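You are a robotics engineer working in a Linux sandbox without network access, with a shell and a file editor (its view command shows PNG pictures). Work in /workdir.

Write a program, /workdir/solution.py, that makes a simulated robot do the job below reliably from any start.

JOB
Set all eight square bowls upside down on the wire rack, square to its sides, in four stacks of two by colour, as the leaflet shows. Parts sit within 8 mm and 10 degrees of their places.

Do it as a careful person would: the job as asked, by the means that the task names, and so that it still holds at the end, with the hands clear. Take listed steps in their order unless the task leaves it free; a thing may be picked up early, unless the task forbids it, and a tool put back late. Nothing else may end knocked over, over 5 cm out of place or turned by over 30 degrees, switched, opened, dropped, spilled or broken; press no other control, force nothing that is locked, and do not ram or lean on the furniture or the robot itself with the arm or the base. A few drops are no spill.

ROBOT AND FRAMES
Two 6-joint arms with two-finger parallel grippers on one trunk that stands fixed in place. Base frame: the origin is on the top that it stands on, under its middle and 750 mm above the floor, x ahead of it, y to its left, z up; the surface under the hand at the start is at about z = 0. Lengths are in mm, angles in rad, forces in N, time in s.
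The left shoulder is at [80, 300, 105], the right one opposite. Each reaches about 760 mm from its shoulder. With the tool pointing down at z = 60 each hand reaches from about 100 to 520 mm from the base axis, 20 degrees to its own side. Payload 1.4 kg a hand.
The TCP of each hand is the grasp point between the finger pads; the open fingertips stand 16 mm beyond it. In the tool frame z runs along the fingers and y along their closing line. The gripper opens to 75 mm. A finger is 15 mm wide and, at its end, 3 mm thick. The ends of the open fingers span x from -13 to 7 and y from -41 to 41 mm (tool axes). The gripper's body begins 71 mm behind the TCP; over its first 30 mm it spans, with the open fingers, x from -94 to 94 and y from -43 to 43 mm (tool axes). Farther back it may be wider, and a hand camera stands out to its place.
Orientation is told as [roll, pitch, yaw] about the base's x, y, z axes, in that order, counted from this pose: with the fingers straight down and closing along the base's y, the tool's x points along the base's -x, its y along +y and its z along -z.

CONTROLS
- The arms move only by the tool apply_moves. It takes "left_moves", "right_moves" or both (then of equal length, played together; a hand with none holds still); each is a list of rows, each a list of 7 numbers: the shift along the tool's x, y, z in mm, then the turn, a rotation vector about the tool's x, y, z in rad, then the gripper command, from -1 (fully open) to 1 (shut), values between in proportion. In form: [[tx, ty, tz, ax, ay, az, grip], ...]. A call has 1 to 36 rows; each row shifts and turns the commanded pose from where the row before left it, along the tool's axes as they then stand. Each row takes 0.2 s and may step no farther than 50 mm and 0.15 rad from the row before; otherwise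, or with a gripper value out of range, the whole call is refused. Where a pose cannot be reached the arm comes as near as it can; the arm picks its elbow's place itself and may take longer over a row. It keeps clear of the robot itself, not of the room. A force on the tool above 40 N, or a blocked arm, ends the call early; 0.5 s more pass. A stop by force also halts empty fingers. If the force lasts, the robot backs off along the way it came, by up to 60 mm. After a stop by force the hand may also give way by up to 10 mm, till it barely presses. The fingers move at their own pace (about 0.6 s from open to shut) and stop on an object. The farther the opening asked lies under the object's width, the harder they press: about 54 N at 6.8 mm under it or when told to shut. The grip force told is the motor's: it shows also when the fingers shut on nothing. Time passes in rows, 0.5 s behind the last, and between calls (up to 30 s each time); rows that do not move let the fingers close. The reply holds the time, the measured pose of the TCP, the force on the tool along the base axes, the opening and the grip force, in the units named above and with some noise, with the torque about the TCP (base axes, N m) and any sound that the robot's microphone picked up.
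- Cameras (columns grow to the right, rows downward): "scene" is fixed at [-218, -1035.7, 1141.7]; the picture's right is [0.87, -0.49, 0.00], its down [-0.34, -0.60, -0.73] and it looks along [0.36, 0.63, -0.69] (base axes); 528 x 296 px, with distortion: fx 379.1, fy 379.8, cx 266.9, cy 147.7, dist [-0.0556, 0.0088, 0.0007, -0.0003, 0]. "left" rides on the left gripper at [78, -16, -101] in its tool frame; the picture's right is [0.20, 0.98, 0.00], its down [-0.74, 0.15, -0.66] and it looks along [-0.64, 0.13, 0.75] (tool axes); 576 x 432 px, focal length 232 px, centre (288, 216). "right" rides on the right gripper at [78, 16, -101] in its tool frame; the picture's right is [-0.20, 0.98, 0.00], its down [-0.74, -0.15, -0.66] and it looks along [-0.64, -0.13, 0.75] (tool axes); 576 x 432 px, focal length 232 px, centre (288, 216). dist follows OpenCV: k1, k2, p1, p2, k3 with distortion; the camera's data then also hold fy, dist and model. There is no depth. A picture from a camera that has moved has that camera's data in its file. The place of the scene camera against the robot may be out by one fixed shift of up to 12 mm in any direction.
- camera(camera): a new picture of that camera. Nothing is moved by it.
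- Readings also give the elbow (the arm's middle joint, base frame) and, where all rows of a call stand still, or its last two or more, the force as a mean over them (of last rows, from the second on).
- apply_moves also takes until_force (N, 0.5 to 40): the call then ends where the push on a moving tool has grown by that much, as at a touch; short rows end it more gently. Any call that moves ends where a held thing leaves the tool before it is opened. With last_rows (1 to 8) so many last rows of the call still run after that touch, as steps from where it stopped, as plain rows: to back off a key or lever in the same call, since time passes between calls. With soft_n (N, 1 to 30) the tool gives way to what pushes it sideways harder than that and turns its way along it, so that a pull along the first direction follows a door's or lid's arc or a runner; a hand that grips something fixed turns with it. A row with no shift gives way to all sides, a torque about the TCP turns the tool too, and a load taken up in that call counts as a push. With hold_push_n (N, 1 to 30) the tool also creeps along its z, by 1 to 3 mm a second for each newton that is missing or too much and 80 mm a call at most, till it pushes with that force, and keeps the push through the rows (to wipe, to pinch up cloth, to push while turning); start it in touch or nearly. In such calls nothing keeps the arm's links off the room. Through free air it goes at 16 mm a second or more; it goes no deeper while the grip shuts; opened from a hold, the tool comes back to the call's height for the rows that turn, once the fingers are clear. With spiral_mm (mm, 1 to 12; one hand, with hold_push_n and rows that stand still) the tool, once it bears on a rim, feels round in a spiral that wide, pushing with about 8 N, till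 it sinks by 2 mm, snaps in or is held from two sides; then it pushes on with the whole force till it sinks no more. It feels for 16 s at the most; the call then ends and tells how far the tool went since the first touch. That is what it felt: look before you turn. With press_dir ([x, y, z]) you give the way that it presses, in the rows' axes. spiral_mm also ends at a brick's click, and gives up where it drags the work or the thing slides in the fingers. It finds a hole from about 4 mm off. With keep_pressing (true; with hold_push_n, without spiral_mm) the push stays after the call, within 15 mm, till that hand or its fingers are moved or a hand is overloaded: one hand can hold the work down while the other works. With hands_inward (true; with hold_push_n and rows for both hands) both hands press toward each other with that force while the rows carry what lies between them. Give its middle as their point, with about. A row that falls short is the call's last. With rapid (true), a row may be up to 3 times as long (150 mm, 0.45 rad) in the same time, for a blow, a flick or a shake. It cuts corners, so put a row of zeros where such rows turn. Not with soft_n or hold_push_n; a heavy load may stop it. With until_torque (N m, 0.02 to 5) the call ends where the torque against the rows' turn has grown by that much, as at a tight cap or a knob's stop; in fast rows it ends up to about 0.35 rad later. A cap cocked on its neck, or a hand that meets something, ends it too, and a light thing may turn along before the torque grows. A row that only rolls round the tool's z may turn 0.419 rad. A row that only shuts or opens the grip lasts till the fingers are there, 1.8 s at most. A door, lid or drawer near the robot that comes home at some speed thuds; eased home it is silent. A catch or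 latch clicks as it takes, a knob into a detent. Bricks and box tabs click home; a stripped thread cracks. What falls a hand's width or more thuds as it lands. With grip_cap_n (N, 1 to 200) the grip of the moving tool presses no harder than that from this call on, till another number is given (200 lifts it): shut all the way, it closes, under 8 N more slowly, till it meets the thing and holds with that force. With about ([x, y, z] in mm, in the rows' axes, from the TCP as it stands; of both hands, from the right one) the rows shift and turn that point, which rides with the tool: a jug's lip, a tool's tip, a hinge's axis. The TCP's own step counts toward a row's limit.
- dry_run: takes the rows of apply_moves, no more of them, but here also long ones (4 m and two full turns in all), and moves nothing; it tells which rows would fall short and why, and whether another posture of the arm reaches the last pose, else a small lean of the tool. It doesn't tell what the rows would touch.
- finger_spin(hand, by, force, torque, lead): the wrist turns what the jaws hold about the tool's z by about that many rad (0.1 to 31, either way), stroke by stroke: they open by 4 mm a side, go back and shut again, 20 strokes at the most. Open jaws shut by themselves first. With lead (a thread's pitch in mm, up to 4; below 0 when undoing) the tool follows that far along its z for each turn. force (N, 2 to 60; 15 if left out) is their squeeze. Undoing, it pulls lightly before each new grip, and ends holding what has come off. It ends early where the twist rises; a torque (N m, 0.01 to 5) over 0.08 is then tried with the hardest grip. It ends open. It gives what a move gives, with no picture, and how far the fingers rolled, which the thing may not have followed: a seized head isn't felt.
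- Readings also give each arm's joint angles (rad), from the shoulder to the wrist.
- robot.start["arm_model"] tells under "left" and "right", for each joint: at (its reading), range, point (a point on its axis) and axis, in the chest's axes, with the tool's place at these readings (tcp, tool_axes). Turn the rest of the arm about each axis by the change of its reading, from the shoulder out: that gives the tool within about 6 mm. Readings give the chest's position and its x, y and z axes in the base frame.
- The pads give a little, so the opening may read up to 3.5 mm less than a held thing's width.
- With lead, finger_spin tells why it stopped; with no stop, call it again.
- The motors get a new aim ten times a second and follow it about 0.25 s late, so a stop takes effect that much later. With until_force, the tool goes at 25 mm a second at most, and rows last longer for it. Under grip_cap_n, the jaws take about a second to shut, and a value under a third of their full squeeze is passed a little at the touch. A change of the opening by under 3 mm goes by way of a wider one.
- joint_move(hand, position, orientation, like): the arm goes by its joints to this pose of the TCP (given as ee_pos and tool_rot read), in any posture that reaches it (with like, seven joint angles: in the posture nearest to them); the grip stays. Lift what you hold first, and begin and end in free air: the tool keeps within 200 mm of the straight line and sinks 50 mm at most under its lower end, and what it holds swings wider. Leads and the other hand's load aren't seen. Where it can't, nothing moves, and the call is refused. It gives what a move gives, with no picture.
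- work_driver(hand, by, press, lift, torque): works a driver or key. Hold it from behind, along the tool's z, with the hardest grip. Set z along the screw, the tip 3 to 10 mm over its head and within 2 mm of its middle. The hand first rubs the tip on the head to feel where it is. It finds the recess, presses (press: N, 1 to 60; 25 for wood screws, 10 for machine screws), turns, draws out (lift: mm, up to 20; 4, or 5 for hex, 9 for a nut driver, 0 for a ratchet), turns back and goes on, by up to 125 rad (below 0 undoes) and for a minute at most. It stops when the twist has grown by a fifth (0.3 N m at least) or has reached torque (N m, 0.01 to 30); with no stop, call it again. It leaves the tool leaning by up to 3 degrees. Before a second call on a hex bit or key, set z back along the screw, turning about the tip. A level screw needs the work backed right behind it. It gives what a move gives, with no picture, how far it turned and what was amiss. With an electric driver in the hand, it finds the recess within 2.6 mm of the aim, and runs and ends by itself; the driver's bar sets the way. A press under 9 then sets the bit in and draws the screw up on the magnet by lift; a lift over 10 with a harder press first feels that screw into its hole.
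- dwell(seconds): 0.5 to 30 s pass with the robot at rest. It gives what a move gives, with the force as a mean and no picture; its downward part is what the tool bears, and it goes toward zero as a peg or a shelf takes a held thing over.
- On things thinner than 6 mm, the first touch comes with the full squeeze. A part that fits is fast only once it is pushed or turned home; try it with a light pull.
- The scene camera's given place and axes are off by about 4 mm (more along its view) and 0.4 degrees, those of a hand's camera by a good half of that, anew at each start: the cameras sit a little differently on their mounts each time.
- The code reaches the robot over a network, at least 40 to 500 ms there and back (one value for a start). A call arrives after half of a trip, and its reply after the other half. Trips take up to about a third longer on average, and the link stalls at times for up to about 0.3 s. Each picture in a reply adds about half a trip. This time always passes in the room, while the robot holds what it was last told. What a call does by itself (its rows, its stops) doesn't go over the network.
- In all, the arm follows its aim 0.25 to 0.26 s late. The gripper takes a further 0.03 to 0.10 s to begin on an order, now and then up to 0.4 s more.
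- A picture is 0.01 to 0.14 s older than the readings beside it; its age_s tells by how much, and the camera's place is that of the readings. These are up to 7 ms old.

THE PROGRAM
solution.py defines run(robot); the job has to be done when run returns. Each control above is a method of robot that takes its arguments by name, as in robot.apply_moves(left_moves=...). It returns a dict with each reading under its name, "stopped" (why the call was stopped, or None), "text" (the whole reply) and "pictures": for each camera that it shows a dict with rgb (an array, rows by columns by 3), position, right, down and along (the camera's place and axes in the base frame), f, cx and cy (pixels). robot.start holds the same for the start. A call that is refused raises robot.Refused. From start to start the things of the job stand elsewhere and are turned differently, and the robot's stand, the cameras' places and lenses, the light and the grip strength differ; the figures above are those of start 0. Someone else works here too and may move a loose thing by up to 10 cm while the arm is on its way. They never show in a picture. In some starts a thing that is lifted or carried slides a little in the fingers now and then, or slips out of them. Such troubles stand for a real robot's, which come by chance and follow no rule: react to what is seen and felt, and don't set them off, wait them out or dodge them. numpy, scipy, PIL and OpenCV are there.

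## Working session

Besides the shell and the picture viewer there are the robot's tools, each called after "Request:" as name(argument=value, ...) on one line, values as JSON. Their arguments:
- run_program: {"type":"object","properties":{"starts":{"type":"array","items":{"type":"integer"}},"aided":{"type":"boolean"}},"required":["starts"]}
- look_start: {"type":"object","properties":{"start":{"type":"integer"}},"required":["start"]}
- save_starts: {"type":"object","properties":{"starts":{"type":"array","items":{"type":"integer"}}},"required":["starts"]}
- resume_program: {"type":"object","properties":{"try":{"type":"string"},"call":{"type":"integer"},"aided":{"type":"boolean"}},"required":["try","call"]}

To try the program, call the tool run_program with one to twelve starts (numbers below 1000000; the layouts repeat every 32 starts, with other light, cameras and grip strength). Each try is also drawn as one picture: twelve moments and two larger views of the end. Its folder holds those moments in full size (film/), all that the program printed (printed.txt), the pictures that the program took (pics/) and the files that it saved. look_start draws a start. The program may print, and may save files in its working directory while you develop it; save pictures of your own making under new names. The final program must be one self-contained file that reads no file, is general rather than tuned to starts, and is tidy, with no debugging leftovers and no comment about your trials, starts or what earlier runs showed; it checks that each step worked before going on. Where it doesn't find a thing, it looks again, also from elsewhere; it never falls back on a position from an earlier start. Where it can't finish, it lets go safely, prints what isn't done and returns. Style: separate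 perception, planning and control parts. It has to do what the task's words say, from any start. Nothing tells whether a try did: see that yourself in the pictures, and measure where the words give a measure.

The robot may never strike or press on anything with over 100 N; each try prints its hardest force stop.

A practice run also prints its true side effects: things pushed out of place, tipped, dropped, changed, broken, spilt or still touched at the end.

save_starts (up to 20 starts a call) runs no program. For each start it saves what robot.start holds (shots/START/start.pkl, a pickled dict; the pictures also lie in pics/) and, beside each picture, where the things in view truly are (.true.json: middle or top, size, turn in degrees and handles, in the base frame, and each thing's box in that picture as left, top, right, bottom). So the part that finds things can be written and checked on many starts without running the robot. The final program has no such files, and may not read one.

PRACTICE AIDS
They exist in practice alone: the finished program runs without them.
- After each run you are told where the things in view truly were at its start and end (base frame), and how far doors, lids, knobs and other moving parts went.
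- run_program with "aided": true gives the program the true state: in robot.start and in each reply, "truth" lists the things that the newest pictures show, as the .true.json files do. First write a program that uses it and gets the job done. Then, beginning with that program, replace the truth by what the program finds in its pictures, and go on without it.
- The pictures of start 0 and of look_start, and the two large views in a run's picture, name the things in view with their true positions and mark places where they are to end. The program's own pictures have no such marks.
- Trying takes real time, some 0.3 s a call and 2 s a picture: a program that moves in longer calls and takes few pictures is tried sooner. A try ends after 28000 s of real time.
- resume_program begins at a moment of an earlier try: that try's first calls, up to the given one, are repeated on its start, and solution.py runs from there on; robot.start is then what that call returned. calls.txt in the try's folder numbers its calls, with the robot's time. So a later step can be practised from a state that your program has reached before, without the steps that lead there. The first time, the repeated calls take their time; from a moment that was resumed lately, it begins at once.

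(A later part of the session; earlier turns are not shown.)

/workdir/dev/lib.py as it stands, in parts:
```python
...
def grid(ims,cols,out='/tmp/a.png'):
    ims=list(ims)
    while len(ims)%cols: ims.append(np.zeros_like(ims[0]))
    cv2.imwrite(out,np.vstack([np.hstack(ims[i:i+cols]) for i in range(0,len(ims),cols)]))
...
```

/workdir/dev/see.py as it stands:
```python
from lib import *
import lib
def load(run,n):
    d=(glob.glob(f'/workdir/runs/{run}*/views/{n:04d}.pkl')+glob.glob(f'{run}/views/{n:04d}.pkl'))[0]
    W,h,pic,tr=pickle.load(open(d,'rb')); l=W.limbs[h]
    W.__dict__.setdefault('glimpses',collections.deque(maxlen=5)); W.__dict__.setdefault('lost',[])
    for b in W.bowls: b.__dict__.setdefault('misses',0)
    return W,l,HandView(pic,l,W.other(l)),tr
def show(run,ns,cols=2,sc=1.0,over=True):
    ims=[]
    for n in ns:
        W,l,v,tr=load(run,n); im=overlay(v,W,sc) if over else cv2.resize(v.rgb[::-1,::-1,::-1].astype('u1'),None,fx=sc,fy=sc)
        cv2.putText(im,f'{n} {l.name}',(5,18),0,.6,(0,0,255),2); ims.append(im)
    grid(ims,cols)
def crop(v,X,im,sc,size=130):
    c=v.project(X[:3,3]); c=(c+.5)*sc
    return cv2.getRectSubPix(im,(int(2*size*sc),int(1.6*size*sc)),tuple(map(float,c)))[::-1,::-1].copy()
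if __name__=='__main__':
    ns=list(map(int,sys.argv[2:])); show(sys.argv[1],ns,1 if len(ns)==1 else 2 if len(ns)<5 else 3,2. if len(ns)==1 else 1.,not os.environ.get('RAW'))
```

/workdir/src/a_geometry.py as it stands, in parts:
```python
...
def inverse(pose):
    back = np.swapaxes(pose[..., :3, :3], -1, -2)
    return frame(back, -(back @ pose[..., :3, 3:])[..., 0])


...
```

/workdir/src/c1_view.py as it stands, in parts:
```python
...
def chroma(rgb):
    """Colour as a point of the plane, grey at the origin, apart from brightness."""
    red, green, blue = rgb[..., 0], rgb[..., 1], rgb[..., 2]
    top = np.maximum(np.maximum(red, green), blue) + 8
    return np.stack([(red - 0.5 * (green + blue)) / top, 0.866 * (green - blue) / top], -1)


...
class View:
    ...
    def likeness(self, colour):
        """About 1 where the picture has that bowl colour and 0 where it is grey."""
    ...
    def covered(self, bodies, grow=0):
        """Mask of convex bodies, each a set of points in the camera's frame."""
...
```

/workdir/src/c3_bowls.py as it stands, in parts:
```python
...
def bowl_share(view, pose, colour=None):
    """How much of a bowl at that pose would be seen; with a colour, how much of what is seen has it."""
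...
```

View /tmp/a.png

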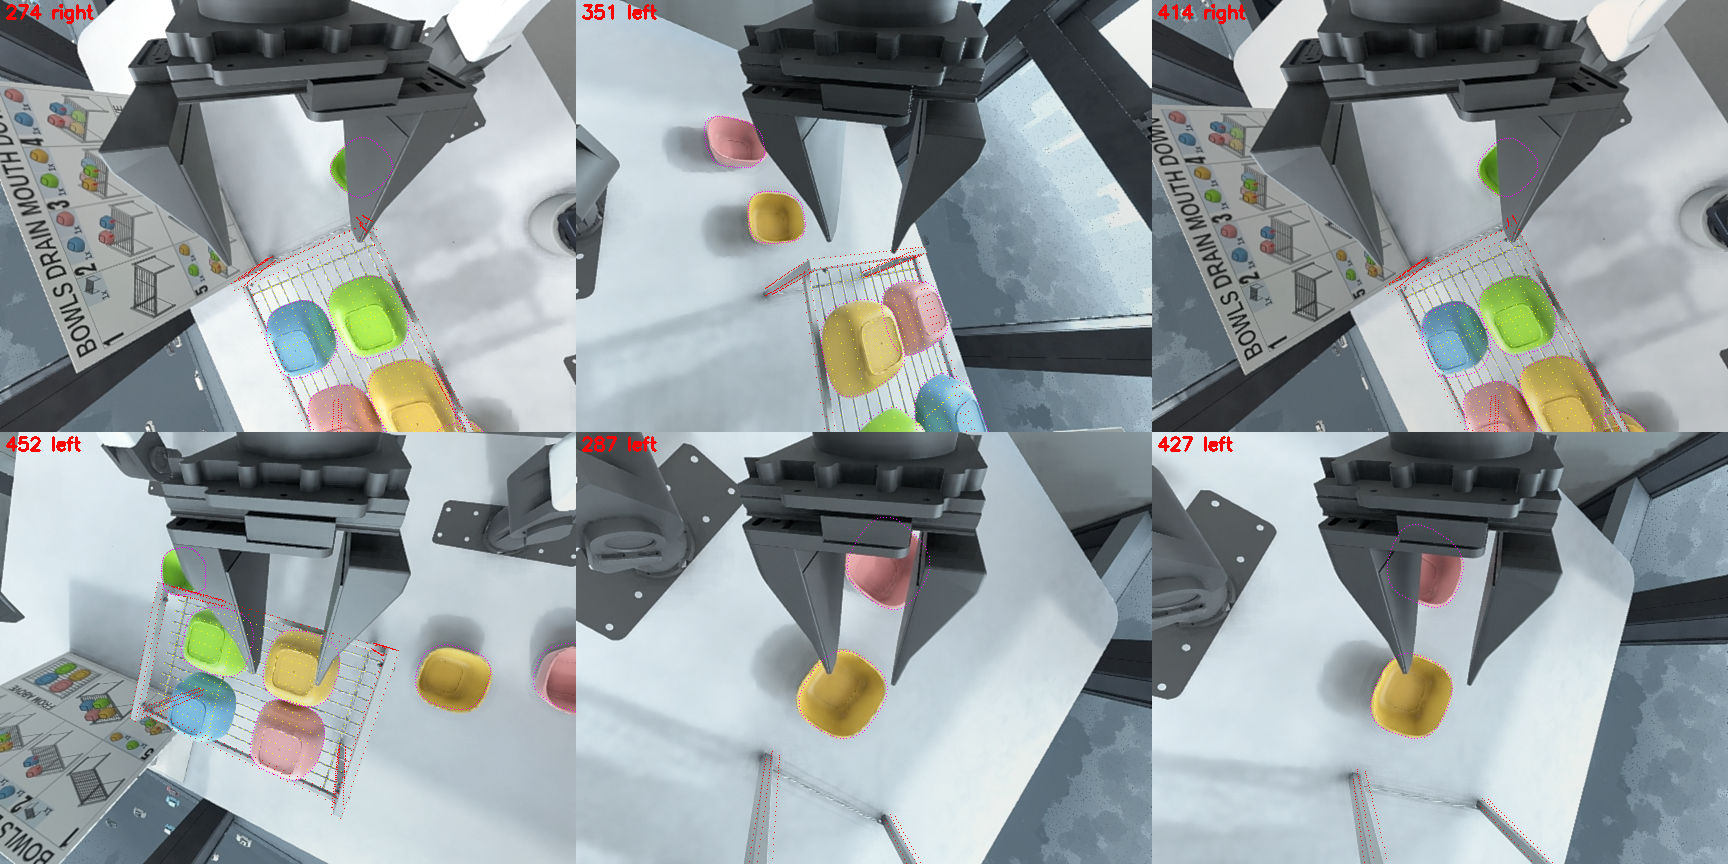

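```bash
cd /workdir/dev; cat > lk.py <<'E'
from see import *
ims=[]
for run,n,c in eval(sys.argv[1]):
    W,l,v,tr=load(run,n); b=min([b for b in W.bowls if b.colour==c],key=lambda b:-bowl_share(v,inverse(v.pose)@b.pose)); X=inverse(v.pose)@b.pose
    im=cv2.resize(v.rgb[...,::-1].astype('u1'),None,fx=2,fy=2); lk=cv2.cvtColor(cv2.resize((v.likeness(c).clip(0,1)*280).astype('u1'),None,fx=2,fy=2),8)
    ch=cv2.resize(np.dstack([0*v.chroma[...,0]+128,128+v.chroma[...,0]*200,128+v.chroma[...,1]*200]).clip(0,255).astype('u1'),None,fx=2,fy=2)
    ims+=[crop(v,X,i,2,80) for i in (im,lk,cv2.cvtColor(ch,cv2.COLOR_YCrCb2BGR) if 0 else ch)]
    m=v.covered([v.own(b.body)]); m=cv2.erode(m,np.ones((5,5)))>0; print(n,l.white,np.percentile(v.chroma[m],[5,25,50,75,95],axis=0).T.round(2).tolist())
grid(ims,6)
E
python lk.py "[('021_start1',274,'blue'),('021_start1',351,'blue'),('021_start3',145,'pink'),('021_start3',147,'pink'),('021_start3',145,'blue'),('021_start3',150,'green')]"
```

```text
274 [171. 181. 188.] [[-0.38, -0.37, -0.35, -0.33, -0.26], [-0.14, -0.13, -0.11, -0.03, 0.1]]
351 [175. 192. 203.] [[-0.39, -0.36, -0.33, -0.23, -0.18], [-0.13, -0.1, -0.06, 0.0, 0.07]]
145 [188. 197. 206.] [[0.2, 0.26, 0.3, 0.32, 0.33], [-0.04, -0.03, -0.01, -0.01, 0.0]]
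147 [ 96. 115. 131.] [[-0.01, 0.03, 0.05, 0.06, 0.06], [0.01, 0.03, 0.03, 0.04, 0.04]]
145 [188. 197. 206.] [[-0.39, -0.37, -0.35, -0.31, 0.29], [-0.18, -0.16, -0.15, -0.13, -0.01]]
150 [188. 197. 206.] [[-0.06, -0.01, 0.13, 0.17, 0.31], [-0.03, -0.02, 0.03, 0.65, 0.71]]
```

View /tmp/a.png

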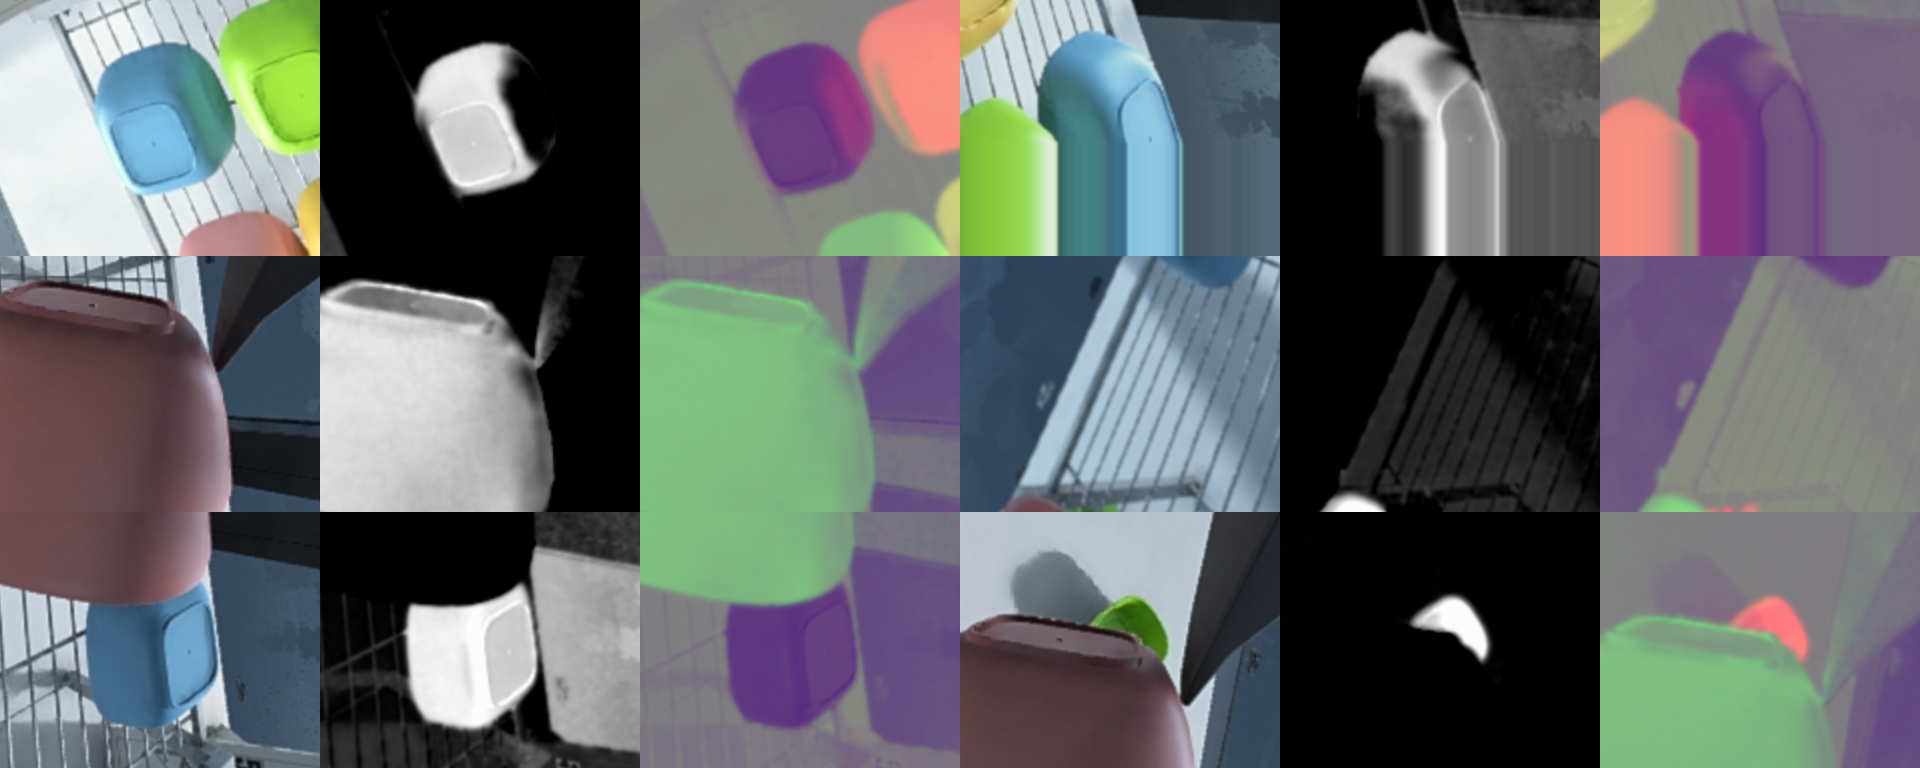

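```bash
cd /workdir; ls src dev; wc -l src/*; cat src/a_geometry.py src/b1_things.py src/b2_robot.py
```

```text
dev:
__pycache__
data.py
drive.py
dropgeo.py
evalfit.py
exp_hold.py
exp_off.py
fake.py
fit_finger.py
holds.py
jumps.py
kin.py
last.sh
lib.py
lk.py
mock.py
mont.py
over.py
over2.py
rack_ba.py
rackfit.py
rec.py
search_ho.py
see.py
shape_ba.py
simple.py
snap.sh

src:
a_geometry.py
b1_things.py
b2_robot.py
c1_view.py
c2_fingers.py
c3_bowls.py
c4_rack.py
c5_world.py
c6_world.py
e1_space.py
e2_plans.py
g1_arm.py
g2_job.py
   86 src/a_geometry.py
   52 src/b1_things.py
  133 src/b2_robot.py
  119 src/c1_view.py
   38 src/c2_fingers.py
   82 src/c3_bowls.py
  107 src/c4_rack.py
  138 src/c5_world.py
  270 src/c6_world.py
  128 src/e1_space.py
  309 src/e2_plans.py
  112 src/g1_arm.py
  293 src/g2_job.py
 1867 total
"""Sets eight square bowls upside down on the wire rack, in four stacks of two by colour.

One hand pinches a bowl's wall and turns it over. The other takes it by its base and sets it on
the rack, while the first one watches. Lengths are in mm and angles in rad.
"""
import collections
import copy
import itertools

import cv2
import numpy as np
from scipy import ndimage
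from scipy.spatial.transform import Rotation


class Setback(Exception):
    """A step did not go as planned; what is seen and felt decides how to go on."""


class NoWay(Setback):
    """No free posture or path was found, and nothing has moved."""


# ----------------------------------------------------------------------------
# Geometry: a pose is a 4x4 matrix, a doubt the covariance of a small step of it
# ----------------------------------------------------------------------------

def frame(rot=np.eye(3), pos=(0, 0, 0)):
    pose = np.zeros(np.broadcast_shapes(np.shape(rot)[:-2], np.shape(pos)[:-1]) + (4, 4))
    pose[..., :3, :3], pose[..., :3, 3], pose[..., 3, 3] = rot, pos, 1
    return pose


def shift(x=0.0, y=0.0, z=0.0):
    return frame(pos=np.stack(np.broadcast_arrays(x, y, z), -1))


def turn(x=0.0, y=0.0, z=0.0):
    return frame(Rotation.from_rotvec(np.stack(np.broadcast_arrays(x, y, z), -1)).as_matrix())


def inverse(pose):
    back = np.swapaxes(pose[..., :3, :3], -1, -2)
    return frame(back, -(back @ pose[..., :3, 3:])[..., 0])


def carry(pose, points):
    return np.asarray(points, float) @ pose[:3, :3].T + pose[:3, 3]


def step_between(a, b):
    """Shift and rotation vector, along the axes of a, that lead from a to b."""
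    delta = inverse(a) @ b
    return np.concatenate([delta[..., :3, 3], Rotation.from_matrix(delta[..., :3, :3]).as_rotvec()], -1)


def stepped(pose, step):
    return pose @ frame(Rotation.from_rotvec(step[..., 3:]).as_matrix(), step[..., :3])


def apart(a, b):
    """Distance in mm and angle in degrees between poses."""
    cosine = ((a[..., :3, :3] * b[..., :3, :3]).sum(axis=(-2, -1)) - 1) / 2
    return np.linalg.norm(a[..., :3, 3] - b[..., :3, 3], axis=-1), np.degrees(np.arccos(np.clip(cosine, -1, 1)))


def unit(vectors):
    vectors = np.asarray(vectors, float)
    return vectors / np.maximum(np.linalg.norm(vectors, axis=-1, keepdims=True), 1e-9)


def lattice(*axes):
    return np.array(list(itertools.product(*axes)), float)


def doubt(mm, degrees):
    """The doubt of a pose that is known to about so many mm and degrees."""
    return np.diag(np.r_[np.broadcast_to(mm, 3), np.radians(np.broadcast_to(degrees, 3))] ** 2)


def handed_on(frame_doubt, pose):
    """What the doubt of a frame means for a body at that pose in it."""
    back = inverse(pose)
    rot, cross = back[:3, :3], np.cross(back[:3, 3], back[:3, :3].T).T
    lever = np.block([[rot, cross], [np.zeros((3, 3)), rot]])
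    return lever @ frame_doubt @ lever.T
# ----------------------------------------------------------------------------
# The things of the job
# ----------------------------------------------------------------------------

COLOURS = {"pink": (0.42, 0.01), "yellow": (0.49, 0.38), "green": (-0.02, 0.68), "blue": (-0.42, -0.2)}
BOWL_HEIGHT = 44.0
NESTING = 10.0
# Height over the foot, half width and squareness of the outer wall.
BOWL_PROFILE = np.array([(-0.3, 25, 5.2), (2, 26.6, 4.6), (3.5, 29.7, 4.4), (6, 33.0, 4.15), (9, 35.6, 3.8),
                         (13, 38.2, 3.45), (18, 40.5, 3.1), (25, 42.8, 3.0), (34, 45.1, 2.95), (42.4, 46.8, 2.82)])
UPSIDE_DOWN = turn(x=np.pi)
QUARTERS = turn(z=np.arange(4) * np.pi / 2)

# The rack's frame lies on the table under its middle, with y along the wires.
RACK_BARS = np.array([
    (-105.5, 155.4, 160.2, 105.5, 166.6, 171), (-105.5, -163.4, 160.2, 105.5, -152.2, 171),
    (96.2, -152.4, 145.2, 103.8, 155.6, 152.6), (-104, -152.4, 144.9, -96.6, 155.6, 152.1),
    (94.8, 154.6, 5, 105.5, 165.6, 160), (94.5, -163.7, 5, 105.5, -152.6, 160),
    (-105.5, 154.6, 5, -95, 165.9, 160), (-105.5, -163.7, 5, -94.8, -152.6, 160)]).reshape(-1, 2, 3)
RACK_HALF = np.array([105.5, 165.0])
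WIRE_PITCH, WIRE_RADIUS, WIRE_HEIGHT = 16.57, 1.4, 148.0
RACK_WIRES = np.array([((x, -143, WIRE_HEIGHT), (x, 153, WIRE_HEIGHT)) for x in 78.8 - WIRE_PITCH * np.arange(11)]
                      + [((-95, y, 145.3), (95, y, 145.3)) for y in (138.6, -43.1, -132.3)])
DECK = WIRE_HEIGHT + WIRE_RADIUS

# The leaflet: where the stacks stand on the rack, and the order of colours and layers.
STACKS = {"blue": (48, -55), "pink": (48, 63), "green": (-48, -55), "yellow": (-48, 63)}
ORDER = [(colour, layer) for layer in (0, 1) for colour in STACKS]


def bowl_shape(count=64):
    """Points all over a bowl's outer wall. Its frame lies in its middle, with z toward its mouth."""
    angles = np.arange(count) * 2 * np.pi / count
    height, half, power = BOWL_PROFILE.T[..., None]
    radius = half / (np.abs(np.cos(angles)) ** power + np.abs(np.sin(angles)) ** power) ** (1 / power)
    points = np.stack([radius * np.cos(angles), radius * np.sin(angles), height + 0 * angles - BOWL_HEIGHT / 2], -1)
    return points.reshape(-1, 3)


BOWL_SHAPE = bowl_shape()
PAIR_SHAPE = np.vstack([BOWL_SHAPE, BOWL_SHAPE[-64:] + (0, 0, NESTING)])


def resting(x, y, support, yaw, mouth_up):
    """The pose of a bowl that lies flat at that height."""
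    return shift(x, y, support + BOWL_HEIGHT / 2) @ turn(z=yaw) @ (np.eye(4) if mouth_up else UPSIDE_DOWN)


def alike(pose, model):
    """Of a bowl's four like poses, the one nearest to a model."""
    poses = pose @ QUARTERS
    return poses[np.argmin(apart(model, poses)[1])]
# ----------------------------------------------------------------------------
# The robot's shape and kinematics
# ----------------------------------------------------------------------------

HANDS = ("left", "right")
OTHER = {"left": "right", "right": "left"}
TOOL_DOWN = np.diag([-1.0, 1.0, -1.0])
WIDE_OPEN = 75.0
# Along the tool's z: a finger's far and near edge in x, and its thickness.
FINGER = np.array([(14.6, -7.1, 5.85, 2.5), (9.9, -11.0, 5.93, 3.36), (-0.1, -19.2, 6.1, 4.98),
                   (-13.1, -29.9, 6.3, 7.21), (-28.1, -42.2, 6.56, 13.24), (-43.1, -54.5, 6.8, 19.26),
                   (-57.0, -66.0, 7.0, 27.0), (-72.0, -75.0, -6.0, 26.0)])
GRIPPER_BODY = lattice((-80, -12), (-50, 50), (-68, -100))
ARM_BALLS = 10


def finger_corners(opening, side, heights):
    """Corners of a finger's sections in the tool frame: inner far, inner near, outer near, outer far."""
    far, near, thick = (np.interp(-np.asarray(heights), -FINGER[:, 0], FINGER[:, k]) for k in (1, 2, 3))
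    inner = side * (opening / 2 + 0.029 * (FINGER[0, 0] - heights))
    outer = side * (opening / 2 + thick)
    return np.stack([np.c_[x, y, heights] for x, y in ((far, inner), (near, inner), (near, outer), (far, outer))], 1)


def hand_bodies(opening):
    """The hand as convex bodies in the tool frame."""
    bodies = [GRIPPER_BODY]
    for side in (1, -1):
        corners = finger_corners(opening, side, FINGER[:, 0])
        bodies += [corners[a:b].reshape(-1, 3) for a, b in ((0, 4), (3, 8))]
    return bodies


def wrist_balls(hand):
    """Balls (x, y, z, radius) that cover a hand's motor and camera, in its tool frame."""
    side = -1 if hand == "left" else 1
    return np.array([(-44, 0, -118, 32), (-44, 0, -150, 32), (88, 18 * side, -112, 20)]
                    + [(x, 0.2 * x * side, -114, 11) for x in (0, 20, 40, 60)])


def hand_balls(hand, opening):
    """Balls that cover a whole hand."""
    balls = [(x, y, -86, 27) for x in (-68, -20) for y in (-22, 22)]
    for x, out, z, radius in ((0, 1, 11, 6), (-8, 2, 5, 7), (0, 2, -2, 7), (-17, 3, -8, 8), (-2, 3, -15, 9),
                              (-27, 5, -20, 9), (-3, 7, -31, 11), (-22, 7, -33, 12), (-40, 8, -37, 12),
                              (-7, 12, -54, 16), (-32, 12, -56, 16), (-55, 12, -56, 16)):
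        balls += [(x, way * (opening / 2 + out), z, radius) for way in (1, -1)]
    return np.vstack([wrist_balls(hand), balls])


class Kinematics:
    """One arm, with the joints: swing, shoulder, elbow, wrist pitch, wrist yaw, roll."""

    def __init__(self, start, hand):
        model = start["arm_model"][hand]
        used = [0, 1, 3, 4, 5, 6]
        chest = np.array(start["chest position"]).round()
        points = np.array(model["point"])[used] + chest
        axes = unit(np.array(model["axis"])[used])
        reads, ranges = np.array(model["at"])[used], np.array(model["range"])[used]
        tool = frame(np.array(model["tool_axes"]).T, np.array(model["tcp"]) + chest)
        wrist = points[5] + axes[5] * ((points[4] - points[5]) @ axes[5])
        self.base = np.r_[points[0, :2], points[1, 2]]
        self.reach = np.linalg.norm(points[1, :2] - points[0, :2])
        self.upper = np.linalg.norm(points[2] - points[1])
        self.fore = np.linalg.norm(points[3] - points[2])
        self.neck = np.linalg.norm(wrist - points[3])
        self.offsets, self.stand = np.zeros(6), shift(*self.base)
        self.tip = shift(*(carry(inverse(tool), wrist) * [-1, 0, -1]))
        sense = np.sign([axes[0, 2], 1, 1, 1, -axes[4] @ tool[:3, 0], axes[5] @ tool[:3, 2]])
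        ends = self.joints(tool)[:, None] + sense[:, None] * (ranges - reads[:, None])
        self.low, self.high = ends.min(axis=1), ends.max(axis=1)
        self.low[2] = max(self.low[2], 0.15)

    def corrected(self, errors):
        """The same arm with offsets of its joints, a step of its stand and a step of its tool."""
        arm = copy.copy(self)
        arm.offsets, arm.stand, arm.tip = errors[:6], stepped(self.stand, errors[6:12]), stepped(self.tip, errors[12:])
        return arm

    def joints(self, poses):
        """Joint angles for tool poses; NaN where the arm is too short."""
        poses = inverse(self.stand) @ poses @ inverse(self.tip)
        rot, wrist = poses[..., :3, :3], poses[..., :3, 3]
        swing = np.arctan2(wrist[..., 1], wrist[..., 0])
        out = np.stack([np.cos(swing), np.sin(swing), 0 * swing], -1)
        side = np.stack([-np.sin(swing), np.cos(swing), 0 * swing], -1)
        along = rot[..., 2]
        yaw = np.arcsin(np.clip((along * side).sum(-1), -1, 1))
        pitch = (np.arctan2((along * out).sum(-1), along[..., 2]) + np.pi / 2) % (2 * np.pi) - np.pi / 2
        hinge = np.cos(pitch)[..., None] * out - np.sin(pitch)[..., None] * np.array([0, 0, 1.0])
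        roll = np.arctan2(-(rot[..., 1] * hinge).sum(-1), (rot[..., 0] * hinge).sum(-1))
        r = np.hypot(wrist[..., 0], wrist[..., 1]) - self.reach - self.neck * np.sin(pitch)
        z = wrist[..., 2] - self.neck * np.cos(pitch)
        bend = (r * r + z * z - self.upper ** 2 - self.fore ** 2) / (2 * self.upper * self.fore)
        elbow = np.where(np.abs(bend) <= 1, np.arccos(np.clip(bend, -1, 1)), np.nan)
        shoulder = np.arctan2(r, z) - np.arctan2(self.fore * np.sin(elbow), self.upper + self.fore * np.cos(elbow))
        return np.stack([swing, shoulder, elbow, pitch - shoulder - elbow, yaw, roll], -1) - self.offsets

    def chain(self, joints):
        """Shoulder, elbow, knuckle and wrist points, the wrist yaw's axis and the tool's pose."""
        swing, shoulder, elbow, pitch, yaw, roll = np.moveaxis(joints + self.offsets, -1, 0)[..., None]
        ahead, left, up, origin = self.stand[:3].T
        out, side = np.cos(swing) * ahead + np.sin(swing) * left, np.cos(swing) * left - np.sin(swing) * ahead

        def leaning(angle):
            return np.sin(angle) * out + np.cos(angle) * up

        pitch = shoulder + elbow + pitch
        points = [origin + self.reach * out]
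        for length, angle in ((self.upper, shoulder), (self.fore, shoulder + elbow), (self.neck, pitch)):
            points.append(points[-1] + length * leaning(angle))
        hinge = leaning(pitch + np.pi / 2)
        along = np.cos(yaw) * leaning(pitch) + np.sin(yaw) * side
        x_axis = np.cos(roll) * hinge + np.sin(roll) * np.cross(along, hinge)
        return points, hinge, frame(np.stack([x_axis, np.cross(along, x_axis), along], -1), points[-1]) @ self.tip

    def pose(self, joints):
        return self.chain(joints)[2]

    def slack(self, joints):
        """The least distance of any joint from an end of its range."""
        return np.nan_to_num(np.minimum(joints - self.low, self.high - joints).min(-1), nan=-1.0)

    def balls(self, joints, on_hand):
        """Middles and radii of balls that cover the arm and what its hand bears, for any number of postures."""
        (shoulder, elbow, knuckle, wrist), hinge, poses = self.chain(joints)
        spots = [(shoulder + (elbow - shoulder) * t, 46) for t in (0.5, 0.75)]
        spots += [(elbow + (knuckle - elbow) * t, r) for t, r in ((0, 60), (0.25, 66), (0.5, 56), (0.75, 46), (1, 42))]
        spots += [(wrist - 48 * hinge, 38), (0.5 * (wrist + knuckle) - 25 * hinge, 36), (wrist, 34)]
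        hand = on_hand[:, :3] @ np.swapaxes(poses[..., :3, :3], -1, -2) + poses[..., None, :3, 3]
        middles = np.concatenate([np.stack([spot for spot, _ in spots], -2), hand], -2)
        return middles, np.r_[[radius for _, radius in spots], on_hand[:, 3]]
```

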